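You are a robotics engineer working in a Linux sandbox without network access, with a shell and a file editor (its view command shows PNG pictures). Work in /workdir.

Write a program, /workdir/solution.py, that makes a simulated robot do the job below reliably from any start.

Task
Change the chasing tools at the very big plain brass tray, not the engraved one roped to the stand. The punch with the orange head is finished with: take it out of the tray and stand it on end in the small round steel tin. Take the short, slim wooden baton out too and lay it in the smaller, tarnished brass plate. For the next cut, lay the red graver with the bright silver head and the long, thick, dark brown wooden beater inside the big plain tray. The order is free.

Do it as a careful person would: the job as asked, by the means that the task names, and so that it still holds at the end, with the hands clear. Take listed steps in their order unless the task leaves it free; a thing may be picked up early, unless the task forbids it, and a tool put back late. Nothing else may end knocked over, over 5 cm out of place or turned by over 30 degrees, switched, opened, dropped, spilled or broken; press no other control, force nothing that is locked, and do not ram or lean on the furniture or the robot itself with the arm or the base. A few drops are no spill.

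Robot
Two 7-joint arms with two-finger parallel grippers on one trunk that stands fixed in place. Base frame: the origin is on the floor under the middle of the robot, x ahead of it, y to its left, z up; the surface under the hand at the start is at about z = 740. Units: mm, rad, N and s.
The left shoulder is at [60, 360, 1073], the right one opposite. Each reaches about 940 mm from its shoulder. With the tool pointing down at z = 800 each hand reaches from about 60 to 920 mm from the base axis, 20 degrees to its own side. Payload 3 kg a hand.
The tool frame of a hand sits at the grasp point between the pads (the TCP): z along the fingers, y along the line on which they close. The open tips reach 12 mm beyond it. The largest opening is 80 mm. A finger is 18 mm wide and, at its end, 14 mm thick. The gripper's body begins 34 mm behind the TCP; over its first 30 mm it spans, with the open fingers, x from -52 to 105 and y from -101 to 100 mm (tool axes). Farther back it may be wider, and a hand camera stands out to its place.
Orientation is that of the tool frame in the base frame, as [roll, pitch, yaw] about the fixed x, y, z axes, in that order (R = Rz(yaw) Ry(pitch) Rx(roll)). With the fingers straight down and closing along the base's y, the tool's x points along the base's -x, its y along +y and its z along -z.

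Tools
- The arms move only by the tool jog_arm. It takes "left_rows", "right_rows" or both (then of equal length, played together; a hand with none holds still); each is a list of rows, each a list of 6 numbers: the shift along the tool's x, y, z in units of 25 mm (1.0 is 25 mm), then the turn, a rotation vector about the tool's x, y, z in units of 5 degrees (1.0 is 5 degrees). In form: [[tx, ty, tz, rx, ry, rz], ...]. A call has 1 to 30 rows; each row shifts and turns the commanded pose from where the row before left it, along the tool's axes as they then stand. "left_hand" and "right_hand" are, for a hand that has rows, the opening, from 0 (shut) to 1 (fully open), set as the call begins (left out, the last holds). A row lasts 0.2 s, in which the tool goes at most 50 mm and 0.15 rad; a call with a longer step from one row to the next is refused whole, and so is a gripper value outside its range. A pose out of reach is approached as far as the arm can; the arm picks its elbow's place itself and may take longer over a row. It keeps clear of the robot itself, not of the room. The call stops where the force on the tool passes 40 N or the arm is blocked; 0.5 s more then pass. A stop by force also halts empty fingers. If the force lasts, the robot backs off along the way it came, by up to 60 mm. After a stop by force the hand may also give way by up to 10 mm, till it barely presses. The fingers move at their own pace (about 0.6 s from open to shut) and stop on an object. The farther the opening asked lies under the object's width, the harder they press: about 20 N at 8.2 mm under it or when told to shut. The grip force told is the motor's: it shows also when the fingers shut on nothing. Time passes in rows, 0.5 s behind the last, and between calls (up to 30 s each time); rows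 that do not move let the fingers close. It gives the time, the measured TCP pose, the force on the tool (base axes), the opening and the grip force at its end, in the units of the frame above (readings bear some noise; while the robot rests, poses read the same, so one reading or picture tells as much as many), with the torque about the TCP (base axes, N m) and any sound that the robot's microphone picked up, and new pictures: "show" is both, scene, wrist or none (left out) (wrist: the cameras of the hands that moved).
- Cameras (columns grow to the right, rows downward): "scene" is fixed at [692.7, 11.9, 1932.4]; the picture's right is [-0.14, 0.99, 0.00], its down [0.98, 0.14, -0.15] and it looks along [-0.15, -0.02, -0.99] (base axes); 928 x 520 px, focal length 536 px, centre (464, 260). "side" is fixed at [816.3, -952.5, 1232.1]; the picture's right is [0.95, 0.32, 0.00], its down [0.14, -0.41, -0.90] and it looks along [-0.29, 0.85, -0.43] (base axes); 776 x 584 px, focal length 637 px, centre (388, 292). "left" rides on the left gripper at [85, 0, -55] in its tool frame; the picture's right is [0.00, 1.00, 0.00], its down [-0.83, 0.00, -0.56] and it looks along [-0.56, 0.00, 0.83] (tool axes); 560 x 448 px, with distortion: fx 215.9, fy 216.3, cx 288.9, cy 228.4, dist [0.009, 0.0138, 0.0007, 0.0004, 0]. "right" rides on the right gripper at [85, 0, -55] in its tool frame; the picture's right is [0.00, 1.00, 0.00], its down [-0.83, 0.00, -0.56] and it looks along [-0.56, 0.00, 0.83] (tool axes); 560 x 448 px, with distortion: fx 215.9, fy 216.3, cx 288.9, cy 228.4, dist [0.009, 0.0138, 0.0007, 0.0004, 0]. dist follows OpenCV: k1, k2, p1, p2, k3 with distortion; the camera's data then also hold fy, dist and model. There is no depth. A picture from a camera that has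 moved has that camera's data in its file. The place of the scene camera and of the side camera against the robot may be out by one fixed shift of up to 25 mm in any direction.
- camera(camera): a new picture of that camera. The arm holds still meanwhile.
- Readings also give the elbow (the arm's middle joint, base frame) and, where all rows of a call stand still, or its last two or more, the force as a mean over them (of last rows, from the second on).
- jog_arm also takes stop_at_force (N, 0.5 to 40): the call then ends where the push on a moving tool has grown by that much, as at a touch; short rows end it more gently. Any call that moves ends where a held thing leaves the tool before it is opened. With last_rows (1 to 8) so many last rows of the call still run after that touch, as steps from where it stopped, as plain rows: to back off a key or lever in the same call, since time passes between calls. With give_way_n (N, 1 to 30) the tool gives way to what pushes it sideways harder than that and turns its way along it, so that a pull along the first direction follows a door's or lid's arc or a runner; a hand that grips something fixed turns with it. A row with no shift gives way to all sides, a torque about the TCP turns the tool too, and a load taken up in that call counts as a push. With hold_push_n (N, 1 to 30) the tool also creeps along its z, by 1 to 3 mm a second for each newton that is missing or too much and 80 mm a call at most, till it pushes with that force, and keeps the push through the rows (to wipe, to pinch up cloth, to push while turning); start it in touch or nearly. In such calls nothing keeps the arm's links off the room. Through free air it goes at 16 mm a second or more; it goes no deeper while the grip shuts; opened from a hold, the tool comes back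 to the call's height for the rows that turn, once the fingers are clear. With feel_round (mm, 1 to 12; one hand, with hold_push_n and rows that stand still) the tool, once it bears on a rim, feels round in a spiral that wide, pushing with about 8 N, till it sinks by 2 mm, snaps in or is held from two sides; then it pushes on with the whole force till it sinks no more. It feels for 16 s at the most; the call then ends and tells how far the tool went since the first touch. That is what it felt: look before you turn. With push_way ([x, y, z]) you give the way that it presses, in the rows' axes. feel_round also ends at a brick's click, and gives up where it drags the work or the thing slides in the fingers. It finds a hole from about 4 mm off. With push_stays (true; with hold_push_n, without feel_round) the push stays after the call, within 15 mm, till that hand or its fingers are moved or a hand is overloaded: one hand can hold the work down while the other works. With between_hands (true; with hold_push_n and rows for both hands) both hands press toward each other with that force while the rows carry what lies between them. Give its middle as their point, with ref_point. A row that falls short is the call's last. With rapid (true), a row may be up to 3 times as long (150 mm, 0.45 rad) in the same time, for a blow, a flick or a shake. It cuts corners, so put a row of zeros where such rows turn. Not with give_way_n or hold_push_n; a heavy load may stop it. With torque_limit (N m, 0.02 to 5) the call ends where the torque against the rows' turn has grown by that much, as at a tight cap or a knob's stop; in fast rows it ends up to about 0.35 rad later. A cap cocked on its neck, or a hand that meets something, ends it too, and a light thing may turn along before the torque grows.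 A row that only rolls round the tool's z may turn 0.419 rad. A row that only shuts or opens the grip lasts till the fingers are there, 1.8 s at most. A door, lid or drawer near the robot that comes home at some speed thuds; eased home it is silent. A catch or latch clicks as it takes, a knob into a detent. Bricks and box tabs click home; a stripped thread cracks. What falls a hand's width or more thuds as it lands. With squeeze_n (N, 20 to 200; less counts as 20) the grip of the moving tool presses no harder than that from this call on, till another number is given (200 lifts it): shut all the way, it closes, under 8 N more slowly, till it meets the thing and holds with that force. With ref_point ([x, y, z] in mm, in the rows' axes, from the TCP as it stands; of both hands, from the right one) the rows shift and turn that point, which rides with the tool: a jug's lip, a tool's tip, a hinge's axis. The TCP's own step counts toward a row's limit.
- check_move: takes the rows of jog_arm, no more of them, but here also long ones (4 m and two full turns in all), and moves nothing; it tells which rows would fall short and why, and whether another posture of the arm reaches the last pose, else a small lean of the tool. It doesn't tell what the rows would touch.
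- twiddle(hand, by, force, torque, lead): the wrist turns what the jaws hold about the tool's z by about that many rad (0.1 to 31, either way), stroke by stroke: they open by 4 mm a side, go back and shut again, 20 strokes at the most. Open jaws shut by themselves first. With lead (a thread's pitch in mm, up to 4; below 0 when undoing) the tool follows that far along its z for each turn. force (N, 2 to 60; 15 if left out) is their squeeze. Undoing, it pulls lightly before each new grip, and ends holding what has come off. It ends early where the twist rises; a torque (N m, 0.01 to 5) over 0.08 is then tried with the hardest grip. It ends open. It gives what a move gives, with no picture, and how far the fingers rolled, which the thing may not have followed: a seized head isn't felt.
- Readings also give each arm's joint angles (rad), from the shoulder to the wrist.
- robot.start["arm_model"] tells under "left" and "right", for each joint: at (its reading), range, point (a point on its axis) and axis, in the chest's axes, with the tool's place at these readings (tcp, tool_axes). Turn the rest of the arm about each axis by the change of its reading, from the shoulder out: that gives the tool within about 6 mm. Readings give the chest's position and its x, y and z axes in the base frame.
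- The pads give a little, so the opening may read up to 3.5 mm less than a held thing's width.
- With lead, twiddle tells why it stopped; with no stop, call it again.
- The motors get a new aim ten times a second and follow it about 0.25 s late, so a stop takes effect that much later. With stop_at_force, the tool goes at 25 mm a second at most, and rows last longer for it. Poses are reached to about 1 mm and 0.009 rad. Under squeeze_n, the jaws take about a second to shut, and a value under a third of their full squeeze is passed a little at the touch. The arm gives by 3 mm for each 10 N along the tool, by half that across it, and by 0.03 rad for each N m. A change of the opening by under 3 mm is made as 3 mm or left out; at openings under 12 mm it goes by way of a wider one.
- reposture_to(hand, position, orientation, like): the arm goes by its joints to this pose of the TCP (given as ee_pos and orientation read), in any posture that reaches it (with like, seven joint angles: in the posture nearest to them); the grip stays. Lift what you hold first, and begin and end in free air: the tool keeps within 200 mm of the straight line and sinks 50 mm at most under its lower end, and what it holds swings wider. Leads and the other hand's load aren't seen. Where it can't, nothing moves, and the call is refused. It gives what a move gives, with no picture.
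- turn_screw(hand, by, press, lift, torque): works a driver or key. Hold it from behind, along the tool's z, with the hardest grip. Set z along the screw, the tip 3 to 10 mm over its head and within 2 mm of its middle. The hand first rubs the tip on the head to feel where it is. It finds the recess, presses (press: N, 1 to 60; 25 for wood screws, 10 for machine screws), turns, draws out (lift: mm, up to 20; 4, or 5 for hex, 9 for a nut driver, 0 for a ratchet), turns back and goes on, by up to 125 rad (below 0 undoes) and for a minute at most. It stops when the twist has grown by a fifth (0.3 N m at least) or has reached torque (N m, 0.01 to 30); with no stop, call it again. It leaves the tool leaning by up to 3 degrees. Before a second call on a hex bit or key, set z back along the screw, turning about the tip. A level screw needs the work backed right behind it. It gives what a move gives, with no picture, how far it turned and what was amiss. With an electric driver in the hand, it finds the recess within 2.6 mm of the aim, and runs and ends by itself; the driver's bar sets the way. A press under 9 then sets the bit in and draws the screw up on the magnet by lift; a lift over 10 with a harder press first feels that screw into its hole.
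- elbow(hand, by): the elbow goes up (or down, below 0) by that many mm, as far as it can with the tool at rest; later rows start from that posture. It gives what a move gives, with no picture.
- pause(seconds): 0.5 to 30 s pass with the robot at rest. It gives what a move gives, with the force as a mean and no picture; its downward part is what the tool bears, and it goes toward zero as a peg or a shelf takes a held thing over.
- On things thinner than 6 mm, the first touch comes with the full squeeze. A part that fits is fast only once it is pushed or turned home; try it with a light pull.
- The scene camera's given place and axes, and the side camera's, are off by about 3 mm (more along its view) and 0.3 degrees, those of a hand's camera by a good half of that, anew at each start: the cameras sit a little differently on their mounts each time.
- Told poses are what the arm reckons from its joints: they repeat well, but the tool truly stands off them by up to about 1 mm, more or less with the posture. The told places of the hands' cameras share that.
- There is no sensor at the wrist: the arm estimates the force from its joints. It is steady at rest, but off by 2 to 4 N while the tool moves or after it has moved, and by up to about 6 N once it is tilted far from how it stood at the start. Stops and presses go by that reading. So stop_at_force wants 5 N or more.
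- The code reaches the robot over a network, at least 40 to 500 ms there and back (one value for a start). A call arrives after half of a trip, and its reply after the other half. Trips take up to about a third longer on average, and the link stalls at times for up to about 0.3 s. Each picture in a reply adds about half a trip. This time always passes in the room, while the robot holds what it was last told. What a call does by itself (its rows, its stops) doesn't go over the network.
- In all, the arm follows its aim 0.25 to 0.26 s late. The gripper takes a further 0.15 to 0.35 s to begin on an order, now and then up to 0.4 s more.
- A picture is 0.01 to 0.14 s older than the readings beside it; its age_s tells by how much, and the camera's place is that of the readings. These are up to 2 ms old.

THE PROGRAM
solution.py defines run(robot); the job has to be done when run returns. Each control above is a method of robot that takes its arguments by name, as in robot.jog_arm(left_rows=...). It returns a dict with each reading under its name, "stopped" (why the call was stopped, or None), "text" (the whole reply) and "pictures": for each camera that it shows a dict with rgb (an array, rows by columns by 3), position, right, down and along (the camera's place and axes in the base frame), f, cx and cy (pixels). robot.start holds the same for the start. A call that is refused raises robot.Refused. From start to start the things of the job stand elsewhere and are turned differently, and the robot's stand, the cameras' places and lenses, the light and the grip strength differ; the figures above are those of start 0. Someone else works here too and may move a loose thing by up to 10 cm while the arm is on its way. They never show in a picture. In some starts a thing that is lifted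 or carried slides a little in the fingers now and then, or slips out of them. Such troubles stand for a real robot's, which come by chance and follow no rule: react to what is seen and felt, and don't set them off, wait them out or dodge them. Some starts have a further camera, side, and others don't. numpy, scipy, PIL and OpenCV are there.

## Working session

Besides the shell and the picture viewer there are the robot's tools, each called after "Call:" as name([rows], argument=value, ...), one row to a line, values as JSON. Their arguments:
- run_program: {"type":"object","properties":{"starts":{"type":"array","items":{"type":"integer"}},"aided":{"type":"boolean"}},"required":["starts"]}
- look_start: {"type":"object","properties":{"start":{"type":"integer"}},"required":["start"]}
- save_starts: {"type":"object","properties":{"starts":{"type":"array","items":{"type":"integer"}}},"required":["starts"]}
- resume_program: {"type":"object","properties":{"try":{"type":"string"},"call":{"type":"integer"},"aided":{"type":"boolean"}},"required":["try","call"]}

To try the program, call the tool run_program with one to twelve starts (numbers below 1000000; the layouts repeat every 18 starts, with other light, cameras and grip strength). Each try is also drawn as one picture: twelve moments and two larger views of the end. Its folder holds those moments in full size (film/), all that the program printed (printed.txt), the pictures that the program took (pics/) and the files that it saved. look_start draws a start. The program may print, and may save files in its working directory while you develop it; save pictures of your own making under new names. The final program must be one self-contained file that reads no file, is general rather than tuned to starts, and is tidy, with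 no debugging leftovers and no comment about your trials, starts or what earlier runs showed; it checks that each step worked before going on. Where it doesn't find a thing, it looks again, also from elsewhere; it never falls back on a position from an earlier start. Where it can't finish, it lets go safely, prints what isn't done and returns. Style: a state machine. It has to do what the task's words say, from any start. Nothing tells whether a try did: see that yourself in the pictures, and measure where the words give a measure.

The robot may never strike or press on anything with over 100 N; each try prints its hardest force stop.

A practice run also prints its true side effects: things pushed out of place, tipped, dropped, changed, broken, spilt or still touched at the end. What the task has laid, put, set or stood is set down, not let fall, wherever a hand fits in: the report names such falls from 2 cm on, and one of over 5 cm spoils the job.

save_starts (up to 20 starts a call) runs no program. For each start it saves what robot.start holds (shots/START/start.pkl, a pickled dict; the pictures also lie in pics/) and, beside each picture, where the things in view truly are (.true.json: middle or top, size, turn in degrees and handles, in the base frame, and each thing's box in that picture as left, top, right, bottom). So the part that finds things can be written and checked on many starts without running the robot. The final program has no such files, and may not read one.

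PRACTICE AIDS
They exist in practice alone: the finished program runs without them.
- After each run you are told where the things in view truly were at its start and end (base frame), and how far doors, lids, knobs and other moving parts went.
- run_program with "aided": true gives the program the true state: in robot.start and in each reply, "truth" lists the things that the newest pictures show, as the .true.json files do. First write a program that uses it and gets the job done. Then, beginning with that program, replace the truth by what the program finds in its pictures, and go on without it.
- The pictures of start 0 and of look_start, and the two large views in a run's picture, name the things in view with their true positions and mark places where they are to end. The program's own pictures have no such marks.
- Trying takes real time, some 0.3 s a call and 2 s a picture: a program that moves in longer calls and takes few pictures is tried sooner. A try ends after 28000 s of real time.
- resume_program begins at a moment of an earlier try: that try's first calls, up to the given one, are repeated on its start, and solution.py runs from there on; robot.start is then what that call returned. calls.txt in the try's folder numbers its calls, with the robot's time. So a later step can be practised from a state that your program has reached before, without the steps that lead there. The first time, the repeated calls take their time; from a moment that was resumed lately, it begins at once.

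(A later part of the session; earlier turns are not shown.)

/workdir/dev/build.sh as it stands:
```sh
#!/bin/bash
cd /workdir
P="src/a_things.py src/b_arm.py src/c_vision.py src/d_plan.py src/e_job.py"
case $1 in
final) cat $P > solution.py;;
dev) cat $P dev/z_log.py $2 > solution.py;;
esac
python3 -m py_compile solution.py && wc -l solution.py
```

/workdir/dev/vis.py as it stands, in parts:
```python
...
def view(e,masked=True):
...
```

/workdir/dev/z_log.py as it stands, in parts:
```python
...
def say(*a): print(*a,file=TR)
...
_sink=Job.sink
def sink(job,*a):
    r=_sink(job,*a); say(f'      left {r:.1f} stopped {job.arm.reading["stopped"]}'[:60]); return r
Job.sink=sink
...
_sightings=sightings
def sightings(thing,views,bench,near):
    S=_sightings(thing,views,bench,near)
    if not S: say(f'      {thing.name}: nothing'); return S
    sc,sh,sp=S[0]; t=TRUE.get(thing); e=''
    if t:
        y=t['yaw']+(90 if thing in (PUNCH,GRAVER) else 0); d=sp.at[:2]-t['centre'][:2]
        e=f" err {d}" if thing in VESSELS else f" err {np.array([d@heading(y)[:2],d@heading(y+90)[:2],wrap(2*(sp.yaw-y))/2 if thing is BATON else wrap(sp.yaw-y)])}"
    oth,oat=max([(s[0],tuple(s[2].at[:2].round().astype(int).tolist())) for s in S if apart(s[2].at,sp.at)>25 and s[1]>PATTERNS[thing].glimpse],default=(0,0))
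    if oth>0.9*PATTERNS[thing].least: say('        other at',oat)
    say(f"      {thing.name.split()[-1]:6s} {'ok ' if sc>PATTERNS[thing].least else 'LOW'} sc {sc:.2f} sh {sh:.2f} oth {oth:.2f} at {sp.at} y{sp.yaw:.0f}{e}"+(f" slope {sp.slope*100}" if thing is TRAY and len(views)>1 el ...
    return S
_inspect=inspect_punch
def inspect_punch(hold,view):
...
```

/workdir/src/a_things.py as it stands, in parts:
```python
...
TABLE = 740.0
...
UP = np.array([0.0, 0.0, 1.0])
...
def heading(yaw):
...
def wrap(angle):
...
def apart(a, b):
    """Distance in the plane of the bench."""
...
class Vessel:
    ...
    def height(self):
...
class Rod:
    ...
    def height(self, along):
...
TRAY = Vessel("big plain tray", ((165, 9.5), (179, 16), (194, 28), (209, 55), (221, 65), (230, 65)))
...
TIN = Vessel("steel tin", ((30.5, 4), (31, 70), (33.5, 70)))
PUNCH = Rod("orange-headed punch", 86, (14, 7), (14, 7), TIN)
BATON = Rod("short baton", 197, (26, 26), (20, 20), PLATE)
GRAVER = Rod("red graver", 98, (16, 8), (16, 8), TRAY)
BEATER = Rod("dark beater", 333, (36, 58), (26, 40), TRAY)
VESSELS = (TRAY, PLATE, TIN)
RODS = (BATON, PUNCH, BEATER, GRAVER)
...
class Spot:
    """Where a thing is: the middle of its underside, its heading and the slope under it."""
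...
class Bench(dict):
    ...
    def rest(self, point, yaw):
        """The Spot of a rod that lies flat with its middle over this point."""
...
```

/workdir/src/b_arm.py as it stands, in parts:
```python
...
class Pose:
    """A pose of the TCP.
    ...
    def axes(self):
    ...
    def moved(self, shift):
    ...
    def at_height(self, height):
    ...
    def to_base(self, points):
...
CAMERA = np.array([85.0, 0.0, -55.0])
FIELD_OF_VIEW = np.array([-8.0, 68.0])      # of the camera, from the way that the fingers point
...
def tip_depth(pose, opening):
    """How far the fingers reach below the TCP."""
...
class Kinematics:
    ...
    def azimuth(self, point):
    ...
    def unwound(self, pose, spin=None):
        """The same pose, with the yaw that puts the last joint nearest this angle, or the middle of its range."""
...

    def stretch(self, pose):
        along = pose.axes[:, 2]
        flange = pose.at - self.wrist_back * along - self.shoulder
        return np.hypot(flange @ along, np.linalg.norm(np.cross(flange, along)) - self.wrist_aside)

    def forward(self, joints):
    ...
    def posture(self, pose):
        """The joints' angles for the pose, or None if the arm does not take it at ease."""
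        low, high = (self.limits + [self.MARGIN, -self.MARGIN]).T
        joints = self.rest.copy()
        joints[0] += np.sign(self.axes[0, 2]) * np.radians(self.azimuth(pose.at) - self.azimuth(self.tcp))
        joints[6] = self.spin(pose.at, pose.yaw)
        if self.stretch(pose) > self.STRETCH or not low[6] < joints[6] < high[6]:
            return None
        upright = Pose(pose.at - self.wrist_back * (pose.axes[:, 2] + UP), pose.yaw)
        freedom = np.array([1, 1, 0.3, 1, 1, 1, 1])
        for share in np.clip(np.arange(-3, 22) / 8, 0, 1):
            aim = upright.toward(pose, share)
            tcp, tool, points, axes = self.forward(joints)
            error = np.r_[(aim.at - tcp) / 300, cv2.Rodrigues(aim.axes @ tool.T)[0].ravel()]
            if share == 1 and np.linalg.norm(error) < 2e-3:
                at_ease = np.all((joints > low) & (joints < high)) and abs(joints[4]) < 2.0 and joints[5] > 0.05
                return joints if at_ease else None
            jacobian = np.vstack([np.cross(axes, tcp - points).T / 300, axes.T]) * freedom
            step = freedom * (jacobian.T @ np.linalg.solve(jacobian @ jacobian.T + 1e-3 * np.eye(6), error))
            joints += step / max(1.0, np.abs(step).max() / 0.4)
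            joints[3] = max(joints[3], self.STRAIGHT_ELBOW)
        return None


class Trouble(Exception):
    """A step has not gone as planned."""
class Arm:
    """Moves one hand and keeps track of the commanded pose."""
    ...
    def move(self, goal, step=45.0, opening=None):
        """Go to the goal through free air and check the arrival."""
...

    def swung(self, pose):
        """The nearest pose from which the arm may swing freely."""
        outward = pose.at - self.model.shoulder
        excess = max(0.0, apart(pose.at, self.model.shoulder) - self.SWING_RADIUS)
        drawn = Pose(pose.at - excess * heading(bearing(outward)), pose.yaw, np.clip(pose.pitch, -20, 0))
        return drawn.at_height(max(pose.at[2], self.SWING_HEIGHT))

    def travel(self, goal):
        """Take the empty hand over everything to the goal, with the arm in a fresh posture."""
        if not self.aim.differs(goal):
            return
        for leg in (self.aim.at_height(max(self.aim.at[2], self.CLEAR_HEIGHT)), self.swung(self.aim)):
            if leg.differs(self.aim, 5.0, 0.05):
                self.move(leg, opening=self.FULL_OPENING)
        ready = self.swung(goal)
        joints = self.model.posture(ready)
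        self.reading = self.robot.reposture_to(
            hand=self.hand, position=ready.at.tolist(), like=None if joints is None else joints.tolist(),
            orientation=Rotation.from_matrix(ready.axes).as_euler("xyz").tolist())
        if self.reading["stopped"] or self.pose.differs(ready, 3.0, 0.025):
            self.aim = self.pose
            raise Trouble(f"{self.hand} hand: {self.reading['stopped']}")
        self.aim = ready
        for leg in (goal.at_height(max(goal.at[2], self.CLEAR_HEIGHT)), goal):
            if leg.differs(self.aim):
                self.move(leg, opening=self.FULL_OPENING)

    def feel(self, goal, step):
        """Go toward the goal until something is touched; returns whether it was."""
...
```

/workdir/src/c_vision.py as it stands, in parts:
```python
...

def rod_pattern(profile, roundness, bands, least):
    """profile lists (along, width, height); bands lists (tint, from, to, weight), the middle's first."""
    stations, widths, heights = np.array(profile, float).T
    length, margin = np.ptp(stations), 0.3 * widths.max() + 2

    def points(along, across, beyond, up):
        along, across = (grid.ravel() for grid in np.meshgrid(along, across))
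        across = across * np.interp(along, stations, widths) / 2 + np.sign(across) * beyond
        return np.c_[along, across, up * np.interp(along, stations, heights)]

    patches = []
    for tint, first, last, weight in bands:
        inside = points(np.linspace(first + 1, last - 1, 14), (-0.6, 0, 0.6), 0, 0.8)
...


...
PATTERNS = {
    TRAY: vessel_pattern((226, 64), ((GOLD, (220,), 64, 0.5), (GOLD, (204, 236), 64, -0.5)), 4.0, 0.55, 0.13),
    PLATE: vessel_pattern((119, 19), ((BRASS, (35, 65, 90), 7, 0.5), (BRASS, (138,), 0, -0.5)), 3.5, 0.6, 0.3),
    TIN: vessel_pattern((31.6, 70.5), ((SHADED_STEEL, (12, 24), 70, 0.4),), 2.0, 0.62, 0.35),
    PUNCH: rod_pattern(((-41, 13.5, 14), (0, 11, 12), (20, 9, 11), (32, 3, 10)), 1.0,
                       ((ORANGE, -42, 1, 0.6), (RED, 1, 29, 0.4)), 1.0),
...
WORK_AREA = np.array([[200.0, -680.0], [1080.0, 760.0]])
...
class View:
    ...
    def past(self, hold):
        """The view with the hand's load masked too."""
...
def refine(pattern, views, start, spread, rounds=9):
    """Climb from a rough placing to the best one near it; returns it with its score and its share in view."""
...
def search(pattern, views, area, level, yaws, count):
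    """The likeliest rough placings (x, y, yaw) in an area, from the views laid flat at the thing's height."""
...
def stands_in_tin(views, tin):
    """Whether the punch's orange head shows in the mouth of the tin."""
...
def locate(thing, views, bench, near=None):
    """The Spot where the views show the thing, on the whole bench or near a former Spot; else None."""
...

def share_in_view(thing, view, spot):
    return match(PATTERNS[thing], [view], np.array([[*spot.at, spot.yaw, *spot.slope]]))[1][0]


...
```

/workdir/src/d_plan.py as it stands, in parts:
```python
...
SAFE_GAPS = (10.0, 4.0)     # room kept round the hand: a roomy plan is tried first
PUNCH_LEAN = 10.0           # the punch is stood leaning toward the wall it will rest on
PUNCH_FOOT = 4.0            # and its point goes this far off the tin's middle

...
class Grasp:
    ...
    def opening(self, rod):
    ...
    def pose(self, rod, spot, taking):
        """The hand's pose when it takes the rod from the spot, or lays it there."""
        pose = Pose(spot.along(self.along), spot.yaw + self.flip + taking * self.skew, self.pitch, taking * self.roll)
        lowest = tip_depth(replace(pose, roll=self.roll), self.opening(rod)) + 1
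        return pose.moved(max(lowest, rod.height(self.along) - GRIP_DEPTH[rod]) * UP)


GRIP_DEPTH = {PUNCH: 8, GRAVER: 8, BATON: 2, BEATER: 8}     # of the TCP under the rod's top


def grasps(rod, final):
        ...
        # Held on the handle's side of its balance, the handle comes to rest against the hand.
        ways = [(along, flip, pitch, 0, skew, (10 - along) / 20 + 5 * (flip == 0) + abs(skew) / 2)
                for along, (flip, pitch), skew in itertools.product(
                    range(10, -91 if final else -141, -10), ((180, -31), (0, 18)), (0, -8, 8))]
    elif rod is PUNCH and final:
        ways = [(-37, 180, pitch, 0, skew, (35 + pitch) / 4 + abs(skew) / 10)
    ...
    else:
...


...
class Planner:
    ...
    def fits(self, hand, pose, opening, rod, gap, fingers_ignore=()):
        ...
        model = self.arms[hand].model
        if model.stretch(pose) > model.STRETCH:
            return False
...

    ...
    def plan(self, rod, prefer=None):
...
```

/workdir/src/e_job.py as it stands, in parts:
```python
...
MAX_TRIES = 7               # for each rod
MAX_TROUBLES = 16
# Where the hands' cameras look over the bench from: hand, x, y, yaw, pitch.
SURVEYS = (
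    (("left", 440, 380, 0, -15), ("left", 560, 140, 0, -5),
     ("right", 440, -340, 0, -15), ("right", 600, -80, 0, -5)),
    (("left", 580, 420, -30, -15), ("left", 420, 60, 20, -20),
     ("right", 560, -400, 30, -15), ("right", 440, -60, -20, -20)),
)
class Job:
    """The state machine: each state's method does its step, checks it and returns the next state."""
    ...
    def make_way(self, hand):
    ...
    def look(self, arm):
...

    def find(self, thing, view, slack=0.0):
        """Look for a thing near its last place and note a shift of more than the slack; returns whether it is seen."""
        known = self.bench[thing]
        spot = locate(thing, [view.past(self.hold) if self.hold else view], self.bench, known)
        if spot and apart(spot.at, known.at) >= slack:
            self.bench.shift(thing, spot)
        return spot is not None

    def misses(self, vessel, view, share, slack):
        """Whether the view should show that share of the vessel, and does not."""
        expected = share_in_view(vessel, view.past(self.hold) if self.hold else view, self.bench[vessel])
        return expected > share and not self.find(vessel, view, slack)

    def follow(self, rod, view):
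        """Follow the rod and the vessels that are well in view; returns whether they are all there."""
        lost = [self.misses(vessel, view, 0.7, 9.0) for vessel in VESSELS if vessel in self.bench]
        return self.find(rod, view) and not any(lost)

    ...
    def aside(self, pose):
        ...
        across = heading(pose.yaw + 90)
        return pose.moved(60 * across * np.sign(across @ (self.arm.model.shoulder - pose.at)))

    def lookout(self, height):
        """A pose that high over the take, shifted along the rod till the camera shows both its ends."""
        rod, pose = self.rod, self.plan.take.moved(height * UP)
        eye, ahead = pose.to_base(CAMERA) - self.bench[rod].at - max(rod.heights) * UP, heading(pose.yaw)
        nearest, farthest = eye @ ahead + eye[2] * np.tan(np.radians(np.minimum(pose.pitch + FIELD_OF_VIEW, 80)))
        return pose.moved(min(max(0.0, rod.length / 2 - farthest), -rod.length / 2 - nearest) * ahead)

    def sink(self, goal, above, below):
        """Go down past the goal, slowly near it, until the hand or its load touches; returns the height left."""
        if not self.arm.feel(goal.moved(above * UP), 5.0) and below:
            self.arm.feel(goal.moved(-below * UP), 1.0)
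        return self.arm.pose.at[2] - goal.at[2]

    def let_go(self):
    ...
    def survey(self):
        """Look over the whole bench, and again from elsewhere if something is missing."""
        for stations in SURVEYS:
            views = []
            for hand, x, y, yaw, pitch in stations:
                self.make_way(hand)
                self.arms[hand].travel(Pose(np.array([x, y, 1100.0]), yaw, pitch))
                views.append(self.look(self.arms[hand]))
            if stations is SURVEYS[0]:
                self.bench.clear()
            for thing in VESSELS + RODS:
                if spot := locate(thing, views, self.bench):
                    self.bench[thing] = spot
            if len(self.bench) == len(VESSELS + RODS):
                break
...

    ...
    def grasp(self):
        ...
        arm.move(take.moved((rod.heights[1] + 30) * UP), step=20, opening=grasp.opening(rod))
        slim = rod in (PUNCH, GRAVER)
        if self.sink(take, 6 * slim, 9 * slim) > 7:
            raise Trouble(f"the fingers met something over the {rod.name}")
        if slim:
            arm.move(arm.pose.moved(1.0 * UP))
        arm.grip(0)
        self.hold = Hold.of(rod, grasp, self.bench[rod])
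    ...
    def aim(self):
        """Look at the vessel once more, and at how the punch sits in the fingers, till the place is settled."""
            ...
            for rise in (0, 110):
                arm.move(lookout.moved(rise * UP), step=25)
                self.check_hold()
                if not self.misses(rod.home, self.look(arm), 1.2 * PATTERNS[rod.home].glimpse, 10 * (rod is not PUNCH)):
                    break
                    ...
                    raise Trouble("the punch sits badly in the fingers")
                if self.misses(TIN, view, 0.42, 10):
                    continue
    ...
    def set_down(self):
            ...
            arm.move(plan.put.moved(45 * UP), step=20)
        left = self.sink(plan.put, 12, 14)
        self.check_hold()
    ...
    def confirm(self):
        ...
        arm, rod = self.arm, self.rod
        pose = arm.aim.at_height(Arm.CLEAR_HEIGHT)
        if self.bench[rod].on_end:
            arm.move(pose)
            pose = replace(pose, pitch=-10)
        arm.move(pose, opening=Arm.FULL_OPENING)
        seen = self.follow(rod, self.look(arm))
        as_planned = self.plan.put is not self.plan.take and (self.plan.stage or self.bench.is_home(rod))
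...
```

```bash
cd /workdir; python3 - <<'EOF'
import re
def sub(f,a,b):
    s=open(f).read(); assert s.count(a)==1,(f,a,s.count(a)); open(f,'w').write(s.replace(a,b))
f='src/d_plan.py'
sub(f,'''PUNCH_LEAN = 10.0 ''','''PUNCH_LEAN = 12.0 ''')
sub(f,'''PUNCH_FOOT = 4.0 ''','''PUNCH_FOOT = 5.0 ''')
sub(f,'''        """The hand's pose when it takes the rod from the spot, or lays it there."""
''','''        """The hand's pose when it takes the rod from the spot, or lays it there: as deep as the fingers go."""
''')
sub(f,'''        lowest = tip_depth(replace(pose, roll=self.roll), self.opening(rod)) + 1
        return pose.moved(max(lowest, rod.height(self.along) - GRIP_DEPTH[rod]) * UP)


GRIP_DEPTH = {PUNCH: 8, GRAVER: 8, BATON: 2, BEATER: 8}     # of the TCP under the rod's top
''','''        return pose.moved((tip_depth(replace(pose, roll=self.roll), self.opening(rod)) + 1) * UP)
''')
sub(f,'''        ways = [(along, flip, pitch, 0, skew, (10 - along) / 20 + 5 * (flip == 0) + abs(skew) / 2)
                for along, (flip, pitch), skew in itertools.product(
                    range(10, -91 if final else -141, -10), ((180, -31), (0, 18)), (0, -8, 8))]
''','''        ways = [(along, flip, pitch, 0, skew, (10 - along) / 20 + 5 * (flip == 0) + abs(skew) / 2)
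                for along in range(10, -101 if final else -141, -10)
                for flip, pitch in ((180, along / 25 - 23), (0, 16)) for skew in (0, -8, 8)]
''')
f='src/c_vision.py'
s=open(f).read()
a=s.index('def sightings('); b=s.index('def share_in_view(')
s=s[:a]+'''def sightings(thing, views, bench, near=None):
    """Where the views may show the thing, on the whole bench or near a Spot; the best fit comes first."""
    if thing is PUNCH and TIN in bench and stands_in_tin(views, bench[TIN]):
        return [Sighting(np.inf, Spot(bench[TIN].at, on_end=True))]
    pattern, is_rod, stereo = PATTERNS[thing], isinstance(thing, Rod), len(views) > 1
    area = WORK_AREA if near is None else np.clip(near.at[:2] + [[-140], [140]], *WORK_AREA)
    yaws = np.arange(0, 360, 7.5) if is_rod else [0.0]
    found = []
    for x, y, yaw in search(pattern, views, area, TABLE + 5 * is_rod, yaws, 3):
        start = bench.rest((x, y), yaw) if is_rod else Spot(np.array([x, y, TABLE]))
        if near is not None and not is_rod:
            start.slope = near.slope
        tilt = 0.02 * stereo * (thing is TRAY)
        spread = (pattern.cell, pattern.cell, 0, 3 * is_rod, tilt, tilt)
        for turn in (0, 180)[:1 + is_rod]:
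            best, score, share = refine(pattern, views, (*start.at, yaw + turn, *start.slope), spread)
            if share > pattern.glimpse:
                found.append(Sighting(score / pattern.least, Spot(best[:3], wrap(best[3]), best[4:])))
    found.sort(reverse=True)
    return [one for k, one in enumerate(found) if all(apart(one.spot.at, other.spot.at) > 25 for other in found[:k])]


'''+s[b:]
s=s.replace('''def rod_pattern(''','''@dataclass(order=True)
class Sighting:
    fit: float              # the score over the pattern's least
    spot: Spot = field(compare=False)


def rod_pattern(''',1)
open(f,'w').write(s)
f='src/e_job.py'
sub(f,'''MAX_TROUBLES = 16
''','''MAX_TROUBLES = 16
PLAIN_FIT = 1.1             # a sighting from afar that needs no close look
EXPECTED_FIT = 0.85         # enough where the thing was last seen or put
FAINT_FIT = 0.7             # still worth a close look
''')
sub(f,'''    def find(self, thing, view, slack=0.0):
        """Look for a thing near its last place and note a shift of more than the slack; returns whether it is seen."""
        known = self.bench[thing]
        spot = locate(thing, [view.past(self.hold) if self.hold else view], self.bench, known)
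        if spot and apart(spot.at, known.at) >= slack:
            self.bench.shift(thing, spot)
        return spot is not None
''','''    def look_from(self, hand, pose):
        self.make_way(hand)
        self.arms[hand].travel(pose)
        return self.look(self.arms[hand])

    def look_closely(self, point):
        """A view from straight over a point of the bench, or None if no hand gets there."""
        arms = sorted(self.arms.values(), key=lambda arm: apart(point, arm.model.shoulder))
        for turn, arm in itertools.product((0, 180, 90, -90), arms):
            pose = arm.model.unwound(Pose(point, arm.model.azimuth(point) + turn, -25))
            pose = pose.moved(point + 260 * UP - pose.to_base(CAMERA))
            if arm.model.posture(pose) is not None:
                return self.look_from(arm.hand, pose)
        return None

    def seek(self, thing, views):
        """Where a survey's views show the thing, or None; doubtful places get a close look."""
        best = Sighting(1.0, None)
        for sighting in sightings(thing, views, self.bench):
            best = max(best, sighting)
            if best.fit < PLAIN_FIT and sighting.fit > FAINT_FIT and (view := self.look_closely(sighting.spot.at)):
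                best = max([best, *sightings(thing, [view], self.bench, sighting.spot)])
        return best.spot

    def find(self, thing, view, slack=0.0):
        """Look for a thing near its last place and note a shift of more than the slack; returns whether it is seen."""
        known = self.bench[thing]
        for sighting in sightings(thing, [view.past(self.hold) if self.hold else view], self.bench, known):
            shift = apart(sighting.spot.at, known.at)
            if sighting.fit > (EXPECTED_FIT if shift < 20 else 1):
                if shift >= slack:
                    self.bench.shift(thing, sighting.spot)
                return True
        return False
''')
sub(f,'''    def sink(self, goal, above, below):
        """Go down past the goal, slowly near it, until the hand or its load touches; returns the height left."""
        if not self.arm.feel(goal.moved(above * UP), 5.0) and below:
            self.arm.feel(goal.moved(-below * UP), 1.0)
        return self.arm.pose.at[2] - goal.at[2]
''','''    def sink(self, goal, near, relief):
        """Go down past the goal, slowly near it, till something touches, and ease off; returns the height left."""
        arm = self.arm
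        if not arm.feel(goal.moved(near * UP), 5.0):
            arm.feel(goal.moved(-(near + 3) * UP), 1.0)
        left = arm.pose.at[2] - goal.at[2]
        arm.move(arm.pose.moved(relief * UP))
        return left
''')
sub(f,'''        for stations in SURVEYS:
            views = []
            for hand, x, y, yaw, pitch in stations:
                self.make_way(hand)
                self.arms[hand].travel(Pose(np.array([x, y, 1100.0]), yaw, pitch))
                views.append(self.look(self.arms[hand]))
            if stations is SURVEYS[0]:
                self.bench.clear()
            for thing in VESSELS + RODS:
                if spot := locate(thing, views, self.bench):
                    self.bench[thing] = spot
''','''        for stations in SURVEYS:
            views = [self.look_from(hand, Pose(np.array([x, y, 1100.0]), yaw, pitch))
                     for hand, x, y, yaw, pitch in stations]
            if stations is SURVEYS[0]:
                self.bench.clear()
            for thing in VESSELS + RODS:
                if thing not in self.bench and (spot := self.seek(thing, views)):
                    self.bench[thing] = spot
''')
sub(f,'''        slim = rod in (PUNCH, GRAVER)
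        if self.sink(take, 6 * slim, 9 * slim) > 7:
            raise Trouble(f"the fingers met something over the {rod.name}")
        if slim:
            arm.move(arm.pose.moved(1.0 * UP))
''','''        if self.sink(take, near=6, relief=1.0) > 8:
            raise Trouble(f"the fingers met something over the {rod.name}")
''')
sub(f,'''self.sink(plan.put, 12, 14)''','''self.sink(plan.put, near=12, relief=1.8)''')
f='dev/z_log.py'
sub(f,'''def sink(job,*a):
    r=_sink(job,*a); say(f'      left {r:.1f} stopped {job.arm.reading["stopped"]}'[:60]); return r''','''def sink(job,*a,**k):
    r=_sink(job,*a,**k); say(f'      left {r:.1f} F {job.arm.reading[job.arm.hand+"_force"]} ff {job.arm.reading[job.arm.hand+"_finger_force"]}'); return r''')
s=open(f).read()
a=s.index('def sightings('); b=s.index('_inspect=inspect_punch')
s=s[:a]+'''def sightings(thing,views,bench,near=None):
    S=_sightings(thing,views,bench,near)
    if not S: say(f'      {thing.name}: nothing'); return S
    sc,sp=S[0].fit,S[0].spot; t=TRUE.get(thing); e=''
    if sp.on_end: say('      punch on end'); return S
    if t:
        y=t['yaw']+(90 if thing in (PUNCH,GRAVER) else 0); d=sp.at[:2]-t['centre'][:2]
        e=f" err {d}" if thing in VESSELS else f" err {np.array([d@heading(y)[:2],d@heading(y+90)[:2],wrap(2*(sp.yaw-y))/2 if thing is BATON else wrap(sp.yaw-y)])}"
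    oth=S[1].fit if len(S)>1 else 0
    if oth>0.92: say('        other at',S[1].spot.at)
    say(f"      {thing.name.split()[-1]:6s} {'ok ' if sc>1 else 'LOW'} sc {sc:.2f} sh {len(views):.2f} oth {oth:.2f} at {sp.at} y{sp.yaw:.0f}{e}"+(f" slope {sp.slope*100}" if thing is TRAY and len(views)>1 else ''))
    return S
'''+s[b:]
open(f,'w').write(s)
EOF
dev/build.sh dev; python3 dev/plantest.py | grep -E "==|baton|beater|punch" | awk '{printf "%s",substr($0,1,58); if ($0 ~ /STAGE/) printf "STAGE"; if ($0 ~ /beater/) print ""}' | sed 's/  */ /g'
```

```text
1331 solution.py
== 0 baton right s 0 flip 0 p 0 r -6 sk 0 take y punch right s -37 flip 180 p -35 r 0 sk 0 take y beater right s 10 flip 180 p -22 r 0 sk 0 take y 
== 1 baton left s 0 flip 0 p 0 r -6 sk 0 take y punch right s -37 flip 180 p -35 r 0 sk 0 take y beater right s 10 flip 180 p -22 r 0 sk 0 take y 
== 2 baton right s 0 flip 0 p 0 r -6 sk 0 take y punch right s -37 flip 180 p -35 r 0 sk 0 take y beater left s 10 flip 180 p -22 r 0 sk 0 take y 
== 3 baton right s 0 flip 0 p 0 r -6 sk 0 take y punch right s -37 flip 180 p -35 r 0 sk 0 take y beater right s -40 flip 180 p -24 r 0 sk 0 take y 
== 4 baton right s 0 flip 0 p 0 r -6 sk 0 take y punch right s -37 flip 180 p -35 r 0 sk 0 take y beater right s 0 flip 180 p -23 r 0 sk 0 take y 
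== 5 baton right s 0 flip 0 p 0 r -6 sk 0 take y punch right s -37 flip 180 p -35 r 0 sk 0 take y beater left s 10 flip 180 p -22 r 0 sk 0 take y 
== 6 baton right s 0 flip 0 p 0 r -6 sk 0 take y punch right s -37 flip 180 p -35 r 0 sk 0 take y beater right s 10 flip 180 p -22 r 0 sk 0 take y 
== 7 baton left s 0 flip 0 p 0 r -6 sk 0 take y punch right s -37 flip 180 p -35 r 0 sk 0 take y beater left s 0 flip 180 p -23 r 0 sk 0 take y 
== 8 baton right s 0 flip 0 p 0 r -6 sk 0 take y punch right s -37 flip 180 p -35 r 0 sk 0 take y beater right s 0 flip 180 p -23 r 0 sk 0 take y 
== 9 baton right s 0 flip 0 p 0 r -6 sk 0 take y punch right s -37 flip 180 p -35 r 0 sk 0 take y beater left s 0 flip 180 p -23 r 0 sk 0 take y 
== 10 baton left s 0 flip 0 p 0 r -6 sk 0 take y punch left s -12 flip 0 p 0 r 0 sk 0 take y STAGE punch right s -37 flip 180 p -30 r 0 sk 0 take y beater left s 10 flip 180 p -22 r 0 sk 0 take y 
== 11 baton right s 0 flip 0 p 0 r -6 sk 0 take y punch right s -37 flip 180 p -35 r 0 sk 0 take y beater right s 0 flip 180 p -23 r 0 sk 0 take y 
== 12 baton right s 0 flip 0 p 0 r -6 sk 0 take y punch right s -37 flip 180 p -35 r 0 sk 0 take y beater right s 10 flip 180 p -22 r 0 sk 0 take y 
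== 13 baton right s 0 flip 0 p 0 r -6 sk 0 take y punch right s -37 flip 180 p -35 r 0 sk 0 take y beater right s 0 flip 180 p -23 r 0 sk 0 take y 
== 14 baton left s 0 flip 0 p 0 r -6 sk 0 take y punch right s -37 flip 180 p -35 r 0 sk 0 take y beater left s -80 flip 180 p -26 r 0 sk 0 take y 
== 15 baton left s 0 flip 0 p 0 r -6 sk 0 take y punch right s -37 flip 180 p -35 r 0 sk 0 take y beater left s 0 flip 180 p -23 r 0 sk 0 take y 
== 16 baton right s 0 flip 0 p 0 r -6 sk 0 take y punch right s -37 flip 180 p -35 r 0 sk 0 take y beater right s 0 flip 180 p -23 r 0 sk 0 take y 
== 17 baton right s 0 flip 0 p 0 r -6 sk 0 take y punch right s -37 flip 180 p -35 r 0 sk 0 take y beater right s 10 flip 180 p -22 r 0 sk 0 take y 
```

Call:
run_program(starts=[834820,376951,776845,731245,778820,654159])

```text
start 834820: the program ran to its end; ended at 323 s after 134 calls; force stops 0; side effects: none; picture: runs/025_start834820/film.png
truly, at the start (base frame, mm): orange-headed punch middle [488.0, 290.0, 751.0], turned -90.0 degrees; punch tin middle [509.0, -118.0, 775.0], turned 16.0 degrees; short wooden baton middle [560.0, 180.0, 760.0], turned 0.0 degrees; tarnished brass plate middle [458.0, -342.0, 751.0], turned -162.0 degrees; red graver middle [430.0, -79.0, 745.0], turned 0.0 degrees; big blank tray middle [564.0, 290.0, 775.0], turned -90.0 degrees; dark wooden beater middle [826.0, 11.0, 766.0], turned 35.0 degrees; black footed tray middle [846.0, -395.0, 799.0], turned 0.0 degrees
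truly, at the end (base frame, mm): orange-headed punch middle [502.0, -103.0, 785.0], turned -164.0 degrees; punch tin middle [509.0, -118.0, 775.0], turned 16.0 degrees; short wooden baton middle [458.0, -344.0, 758.0], turned 0.0 degrees; tarnished brass plate middle [458.0, -342.0, 751.0], turned -162.0 degrees; red graver middle [619.0, 203.0, 756.0], turned 105.0 degrees; big blank tray middle [564.0, 290.0, 775.0], turned -90.0 degrees; dark wooden beater middle [563.0, 287.0, 770.0], turned 34.0 degrees

start 376951: the program ran to its end; ended at 272 s after 122 calls; force stops 0; side effects: none; picture: runs/025_start376951/film.png
truly, at the start (base frame, mm): orange-headed punch middle [488.0, 290.0, 751.0], turned -90.0 degrees; punch tin middle [507.0, -179.0, 775.0], turned -120.0 degrees; short wooden baton middle [560.0, 180.0, 760.0], turned 0.0 degrees; tarnished brass plate middle [450.0, -461.0, 751.0], turned 62.0 degrees; red graver middle [430.0, -79.0, 745.0], turned 0.0 degrees; big blank tray middle [564.0, 290.0, 775.0], turned -90.0 degrees; dark wooden beater middle [826.0, 11.0, 766.0], turned 35.0 degrees; black footed tray middle [846.0, -395.0, 799.0], turned 0.0 degrees; black footed tray middle [847.0, -392.0, 782.0], turned -45.0 degrees; black-headed punch middle [852.0, -106.0, 744.0], turned 70.0 degrees
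truly, at the end (base frame, mm): orange-headed punch middle [501.0, -164.0, 785.0], turned -170.0 degrees; punch tin middle [507.0, -179.0, 775.0], turned -120.0 degrees; short wooden baton middle [450.0, -461.0, 758.0], turned 0.0 degrees; tarnished brass plate middle [450.0, -461.0, 751.0], turned 62.0 degrees; red graver middle [510.0, 379.0, 752.0], turned 1.0 degrees; big blank tray middle [564.0, 290.0, 775.0], turned -90.0 degrees; dark wooden beater middle [580.0, 293.0, 773.0], turned 35.0 degrees

start 776845: the program ran to its end; ended at 316 s after 123 calls; force stops 0; side effects: none; picture: runs/025_start776845/film.png
truly, at the start (base frame, mm): orange-headed punch middle [438.0, 240.0, 751.0], turned -90.0 degrees; punch tin middle [505.0, -101.0, 775.0], turned 22.0 degrees; short wooden baton middle [510.0, 130.0, 760.0], turned 0.0 degrees; tarnished brass plate middle [390.0, -340.0, 751.0], turned 167.0 degrees; red graver middle [380.0, -129.0, 745.0], turned 0.0 degrees; big blank tray middle [514.0, 240.0, 775.0], turned -90.0 degrees; dark wooden beater middle [776.0, -39.0, 766.0], turned 35.0 degrees; black-headed punch middle [802.0, -156.0, 744.0], turned 70.0 degrees
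truly, at the end (base frame, mm): orange-headed punch middle [501.0, -87.0, 785.0], turned -154.0 degrees; punch tin middle [505.0, -101.0, 775.0], turned 22.0 degrees; short wooden baton middle [395.0, -341.0, 758.0], turned 0.0 degrees; tarnished brass plate middle [390.0, -340.0, 751.0], turned 167.0 degrees; red graver middle [387.0, 311.0, 751.0], turned -28.0 degrees; big blank tray middle [514.0, 240.0, 775.0], turned -90.0 degrees; dark wooden beater middle [532.0, 240.0, 773.0], turned 35.0 degrees

start 731245: the program ran to its end; ended at 257 s after 121 calls; force stops 0; side effects: none; picture: runs/025_start731245/film.png
truly, at the start (base frame, mm): orange-headed punch middle [488.0, 290.0, 751.0], turned -90.0 degrees; punch tin middle [507.0, -179.0, 775.0], turned -120.0 degrees; short wooden baton middle [560.0, 180.0, 760.0], turned 0.0 degrees; tarnished brass plate middle [450.0, -461.0, 751.0], turned 62.0 degrees; red graver middle [430.0, -79.0, 745.0], turned 0.0 degrees; big blank tray middle [564.0, 290.0, 775.0], turned -90.0 degrees; dark wooden beater middle [826.0, 11.0, 766.0], turned 35.0 degrees; black footed tray middle [846.0, -395.0, 799.0], turned 0.0 degrees; black footed tray middle [847.0, -392.0, 782.0], turned -45.0 degrees; black footed tray middle [848.0, -390.0, 765.0], turned -90.0 degrees
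truly, at the end (base frame, mm): orange-headed punch middle [504.0, -164.0, 785.0], turned -173.0 degrees; punch tin middle [507.0, -179.0, 775.0], turned -120.0 degrees; short wooden baton middle [453.0, -463.0, 758.0], turned 0.0 degrees; tarnished brass plate middle [450.0, -461.0, 751.0], turned 62.0 degrees; red graver middle [509.0, 377.0, 752.0], turned 2.0 degrees; big blank tray middle [564.0, 290.0, 775.0], turned -90.0 degrees; dark wooden beater middle [565.0, 288.0, 770.0], turned 35.0 degrees
truly, parts that move: phone clamp jaw slides from 0 (shut) to 18 (open) mm: -0.1 at the start, -0.1 to -0.1 on the way, -0.1 at the end

start 778820: the program ran to its end; ended at 718 s after 248 calls; force stops 0; side effects: none; picture: runs/025_start778820/film.png
truly, at the start (base frame, mm): orange-headed punch middle [538.0, 340.0, 751.0], turned -90.0 degrees; punch tin middle [552.0, -17.0, 775.0], turned 125.0 degrees; short wooden baton middle [610.0, 230.0, 760.0], turned 0.0 degrees; tarnished brass plate middle [507.0, -264.0, 751.0], turned -163.0 degrees; red graver middle [480.0, -29.0, 745.0], turned 0.0 degrees; big blank tray middle [614.0, 340.0, 775.0], turned -90.0 degrees; dark wooden beater middle [876.0, 61.0, 766.0], turned 35.0 degrees
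truly, at the end (base frame, mm): orange-headed punch middle [548.0, 2.0, 786.0], turned -159.0 degrees; punch tin middle [552.0, -17.0, 775.0], turned 125.0 degrees; short wooden baton middle [505.0, -267.0, 758.0], turned 0.0 degrees; tarnished brass plate middle [507.0, -264.0, 751.0], turned -163.0 degrees; red graver middle [696.0, 384.0, 757.0], turned 0.0 degrees; big blank tray middle [614.0, 340.0, 775.0], turned -90.0 degrees; dark wooden beater middle [876.0, 61.0, 766.0], turned 35.0 degrees
APPROACH: left hand fell short of its goal
APPROACH: left hand fell short of its goal
APPROACH: left hand fell short of its goal
APPROACH: right hand fell short of its goal
APPROACH: right hand fell short of its goal
APPROACH: left hand fell short of its goal
APPROACH: left hand fell short of its goal
Not done: the dark beater is not seen in the big plain tray.

start 654159: the program ran to its end; ended at 278 s after 128 calls; force stops 0; side effects: none; picture: runs/025_start654159/film.png
truly, at the start (base frame, mm): orange-headed punch middle [538.0, 290.0, 751.0], turned -90.0 degrees; punch tin middle [657.0, -80.0, 775.0], turned -90.0 degrees; short wooden baton middle [610.0, 180.0, 760.0], turned 0.0 degrees; tarnished brass plate middle [516.0, -320.0, 751.0], turned -165.0 degrees; red graver middle [480.0, -79.0, 745.0], turned 0.0 degrees; big blank tray middle [614.0, 290.0, 775.0], turned -90.0 degrees; dark wooden beater middle [876.0, 11.0, 766.0], turned 35.0 degrees
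truly, at the end (base frame, mm): orange-headed punch middle [657.0, -65.0, 785.0], turned -163.0 degrees; punch tin middle [658.0, -80.0, 775.0], turned -90.0 degrees; short wooden baton middle [516.0, -323.0, 758.0], turned -1.0 degrees; tarnished brass plate middle [516.0, -320.0, 751.0], turned -165.0 degrees; red graver middle [582.0, 237.0, 754.0], turned 128.0 degrees; big blank tray middle [614.0, 290.0, 775.0], turned -90.0 degrees; dark wooden beater middle [615.0, 292.0, 770.0], turned 35.0 degrees
```

```bash
cd /workdir; for d in runs/025*; do echo -n "$d: "; grep -E "(CARRY|AIM|SET_DOWN|RECOVER) " $d/trace.txt | awk '{printf "%s ", $NF}'; grep "   left" $d/trace.txt | awk '{printf "%s ", $2}'; echo; done; grep -A22 "APPROACH dark" runs/025_start778820/trace.txt | head -8;  grep -A25 "APPROACH dark" runs/025_start376951/trace.txt | head -24; head -22 runs/025_start834820/trace.txt | tail -18
```

```text
runs/025_start376951: w26.4 w26.4 w25.8 w12.9 w12.9 w12.9 w47.1 w47.1 w47.1 w12.0 w12.0 w12.0 -2.5 1.2 -3.3 -3.2 1.5 4.7 -5.0 -0.0 
runs/025_start654159: w26.6 w26.6 w26.3 w12.9 w12.9 w12.9 w44.0 w44.0 w44.0 w12.2 w12.2 w12.2 -1.0 1.9 -2.0 0.0 3.0 2.2 -4.7 -0.7 
runs/025_start731245: w26.4 w26.4 w26.4 w12.9 w12.9 w12.3 w47.1 w47.1 w47.1 w12.3 w12.3 w12.3 -1.7 2.9 -4.0 -3.4 1.1 1.8 -4.6 -1.5 
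runs/025_start776845: w26.1 w25.9 w25.6 w12.8 w12.8 w12.6 w48.0 w47.4 w47.0 w11.8 w11.8 w11.5 0.6 4.1 -4.1 -5.5 1.2 13.2 -4.7 -3.1 
runs/025_start778820: w26.6 w26.6 w26.6 w12.8 w12.8 w12.8 w80.0 w80.0 w80.0 w80.0 w80.0 w80.0 w80.0 w14.1 w14.1 w13.4 -1.8 0.5 -3.9 -0.1 -4.9 0.8 
runs/025_start834820: w26.6 w26.6 w25.9 w12.9 w12.9 w12.6 w46.6 w46.6 w46.6 w10.4 w10.4 w10.4 -1.1 1.5 -3.9 -3.0 1.8 2.6 -4.3 1.8 
[ 178.3] APPROACH dark beater left at [ 229.8  650.  1099.4] y55 p-0 w80.0
    look 14
      beater ok  sc 1.41 sh 1.00 oth 0.20 at [874.   62.4 744. ] y35
   !! Trouble('left hand fell short of its goal')
[ 199.6] RECOVER dark beater left at [856.4  54.9 889.8] y-145 p-26 w80.0
[ 199.6] SURVEY 
    look 15
    look 16
[ 134.0] APPROACH dark beater right at [ 504.1 -185.6  940. ] y100 p-10 w79.8
    look 13
      beater ok  sc 1.36 sh 1.00 oth 0.00 at [826.7  10.3 744. ] y35
    look 14
      beater ok  sc 1.31 sh 1.00 oth 0.00 at [826.3  10.3 744. ] y34
[ 143.4] GRASP dark beater right at [823.4   8.1 889.5] y215 p-23 w79.8 s0 flip180 p-23.0 r0 sk0 stage False
      left 1.5 F [-1.3, -1.9, -2.5] ff 0.0
[ 156.7] CARRY dark beater right at [826.    9.7 786.5] y214 p-23 w47.1
[ 161.0] AIM dark beater right at [686.1 -86.4 886.9] y214 p-23 w47.1
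    look 15
      tray   ok  sc 1.15 sh 1.00 oth 0.63 at [581.3 293.9 740. ] y0
[ 165.6] SET_DOWN dark beater right at [563.8 288.  886.2] y215 p-23 w47.1
      left 4.7 F [-0.4, 0.0, -6.1] ff 34.9
[ 178.8] CONFIRM dark beater right at [580.2 292.9 821.6] y215 p-23 w63.0
    look 16
      beater ok  sc 1.30 sh 1.00 oth 0.10 at [582.4 294.8 749.5] y35
[ 180.2] CHOOSE 
[ 180.2] APPROACH red graver left at [ 230.9  650.1 1100.4] y55 p-0 w80.1
    look 17
      plate  ok  sc 1.20 sh 1.00 oth 0.80 at [ 445.3 -461.8  740. ] y0
      tin    ok  sc 1.38 sh 1.00 oth 0.77 at [ 505.1 -179.7  740. ] y0
      graver ok  sc 1.56 sh 1.00 oth 0.00 at [426.9 -79.  744. ] y90
    look 18
      graver ok  sc 1.58 sh 1.00 oth 0.00 at [428.2 -79.3 744. ] y90
    look 3
      tray   ok  sc 1.78 sh 4.00 oth 0.18 at [566.6 290.6 740. ] y0 slope [ 0.6 -0.2]
      plate  ok  sc 1.83 sh 4.00 oth 0.59 at [ 460.4 -342.8  740. ] y0
      tin    ok  sc 1.45 sh 4.00 oth 0.88 at [ 511.  -115.9  740. ] y0
      baton  ok  sc 1.14 sh 4.00 oth 0.67 at [561.2 180.  749.7] y1
      punch  ok  sc 1.02 sh 4.00 oth 0.88 at [486.7 286.8 749. ] y-1
    look 4
      punch  ok  sc 1.47 sh 1.00 oth 0.88 at [488.6 289.2 749. ] y-0
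      beater ok  sc 1.21 sh 4.00 oth 0.71 at [829.1  15.2 744. ] y35
      graver ok  sc 1.30 sh 4.00 oth 0.57 at [433.  -77.8 744. ] y88
[  44.2] CHOOSE 
[  44.2] APPROACH short baton right at [ 230.1 -650.7 1100. ] y-55 p0 w79.9
    look 5
      tin    ok  sc 1.49 sh 1.00 oth 0.47 at [ 511.9 -112.6  740. ] y0
      baton  ok  sc 1.21 sh 1.00 oth 0.78 at [561.1 181.6 749.7] y-179
    look 6
      baton  ok  sc 1.15 sh 1.00 oth 0.68 at [561.3 180.9 749.7] y0
[  66.3] GRASP short baton right at [560.8 181.8 884.7] y1 p0 w79.9 s0 flip0 p0 r-6 sk0 stage False
```

```bash
cd /workdir; cat > dev/ed.py <<'EOF'
def sub(f,a,b):
    f='/workdir/'+f; s=open(f).read(); assert s.count(a)==1,(f,a,s.count(a)); open(f,'w').write(s.replace(a,b))
EOF
python3 - <<'EOF'
import sys; sys.path.insert(0,'dev')
from ed import sub
f='src/b_arm.py'
sub(f,'''    def stretch(self, pose):
        along = pose.axes[:, 2]
        flange = pose.at - self.wrist_back * along - self.shoulder
        return np.hypot(flange @ along, np.linalg.norm(np.cross(flange, along)) - self.wrist_aside)
''','''    def overreach(self, pose):
        """By how much the pose is too far from the shoulder."""
        along = pose.axes[:, 2]
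        flange = pose.at - self.wrist_back * along - self.shoulder
        stretch = np.hypot(flange @ along, np.linalg.norm(np.cross(flange, along)) - self.wrist_aside)
        return max(0.0, stretch - self.STRETCH)

    def within_reach(self, pose):
        return pose.moved(-self.overreach(pose) * heading(self.azimuth(pose.at)))
''')
sub(f,'''if self.stretch(pose) > self.STRETCH or not''','''if self.overreach(pose) or not''')
sub('src/d_plan.py','''        if model.stretch(pose) > model.STRETCH:''','''        if model.overreach(pose):''')
f='src/e_job.py'
sub(f,'''        rod, pose = self.rod, self.plan.take.moved(height * UP)
        eye, ahead = pose.to_base(CAMERA) - self.bench[rod].at - max(rod.heights) * UP, heading(pose.yaw)
        nearest, farthest = eye @ ahead + eye[2] * np.tan(np.radians(np.minimum(pose.pitch + FIELD_OF_VIEW, 80)))
        return pose.moved(min(max(0.0, rod.length / 2 - farthest), -rod.length / 2 - nearest) * ahead)
''','''        rod, take, ahead, poses = self.rod, self.plan.take, heading(self.plan.take.yaw), []
        for pitch in (take.pitch, take.pitch - 10):
            pose = replace(take, pitch=pitch).moved(height * UP)
            eye = pose.to_base(CAMERA) - self.bench[rod].at - max(rod.heights) * UP
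            nearest, farthest = eye @ ahead + eye[2] * np.tan(np.radians(np.minimum(pitch + FIELD_OF_VIEW, 80)))
            poses.append(pose.moved(min(max(0.0, rod.length / 2 - farthest), -rod.length / 2 - nearest) * ahead))
        return self.arm.model.within_reach(min(poses, key=self.arm.model.overreach))
''')
sub(f,'''        return pose.moved(60 * across * np.sign(across @ (self.arm.model.shoulder - pose.at)))
''','''        inward = np.sign(across @ (self.arm.model.shoulder - pose.at))
        return self.arm.model.within_reach(pose.moved(60 * inward * across))
''')
sub(f,'''    def misses(self, vessel, view, share, slack):
        """Whether the view should show that share of the vessel, and does not."""
        expected = share_in_view(vessel, view.past(self.hold) if self.hold else view, self.bench[vessel])
        return expected > share and not self.find(vessel, view, slack)
''','''    def misses(self, vessel, view, share, exact=False):
        """Whether the view should show that share of the vessel, and does not."""
        expected = share_in_view(vessel, view.past(self.hold) if self.hold else view, self.bench[vessel])
        return expected > share and not self.find(vessel, view, 0.0 if exact else 6 + vessel.radius / 10)
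''')
sub(f,'''self.misses(vessel, view, 0.7, 9.0)''','''self.misses(vessel, view, 0.7)''')
sub(f,'''1.2 * PATTERNS[rod.home].glimpse, 10 * (rod is not PUNCH)):''','''1.2 * PATTERNS[rod.home].glimpse, exact=rod is PUNCH):''')
sub(f,'''self.misses(TIN, view, 0.42, 10)''','''self.misses(TIN, view, 0.42)''')
sub(f,'''                arm.move(lookout.moved(rise * UP), step=25)''','''                arm.move(arm.model.within_reach(lookout.moved(rise * UP)), step=25)''')
sub(f,'''        arm.move(pose, opening=Arm.FULL_OPENING)
        seen''','''        arm.move(arm.model.within_reach(pose), opening=Arm.FULL_OPENING)
        seen''')
sub('src/b_arm.py','''        for leg in (goal.at_height(max(goal.at[2], self.CLEAR_HEIGHT)), goal):''','''        for leg in (self.raised(goal), goal):''')
sub('src/b_arm.py','''        for leg in (self.aim.at_height(max(self.aim.at[2], self.CLEAR_HEIGHT)), self.swung(self.aim)):''','''        for leg in (self.raised(self.aim), self.swung(self.aim)):''')
sub('src/b_arm.py','''    def swung(self, pose):''','''    def raised(self, pose):
        return self.model.within_reach(pose.at_height(max(pose.at[2], self.CLEAR_HEIGHT)))

    def swung(self, pose):''')
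sub(f,'''        pose = arm.aim.at_height(Arm.CLEAR_HEIGHT)
''','''        pose = arm.raised(arm.aim)
''')
sub(f,'''        arm.move(arm.model.within_reach(pose), opening=Arm.FULL_OPENING)
''','''        arm.move(pose, opening=Arm.FULL_OPENING)
''')
EOF
grep -n "stretch\|STRETCH" src/*; dev/build.sh dev
```

```text
src/b_arm.py:79:    STRETCH = 711.0     # shoulder to wrist
src/b_arm.py:112:        stretch = np.hypot(flange @ along, np.linalg.norm(np.cross(flange, along)) - self.wrist_aside)
src/b_arm.py:113:        return max(0.0, stretch - self.STRETCH)
1343 solution.py
```

```bash
cd /workdir; cat > dev/z_slip.py <<'EOF'

# ---- injected slips: each rod is let fall once at a random moment of its way
import random as _random
_S={}
_jog=Arm.jog; _init=Job.__init__
def init(job,robot):
    _init(job,robot); _S['job']=job
    r=_random.Random(int(robot.start['pictures']['left']['rgb'].sum()))
    _S['at']={BATON:r.randint(2,40),PUNCH:r.randint(2,45),BEATER:r.randint(2,36),GRAVER:r.randint(2,28)}; _S['n']={rod:0 for rod in RODS}
Job.__init__=init
def jog(arm,poses,opening=None,**o):
    job=_S['job']
    if job.hold and CUR[0] in('CARRY','AIM') and _S['at'].get(job.rod) is not None:
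        k=_S['at'][job.rod]-_S['n'][job.rod]; _S['n'][job.rod]+=len(poses)
        if k<=len(poses):
            _S['at'][job.rod]=None
            _jog(arm,poses[:max(k,1)]); _jog(arm,[arm.aim]*4,arm.opening+25); _jog(arm,[arm.aim]*5,0)
            say('   ** injected slip of',job.rod.name,'at',arm.pose.at)
            return 'the held thing left the tool'
    return _jog(arm,poses,opening,**o)
Arm.jog=jog
EOF
dev/build.sh dev dev/z_slip.py
```

```text
1364 solution.py
```

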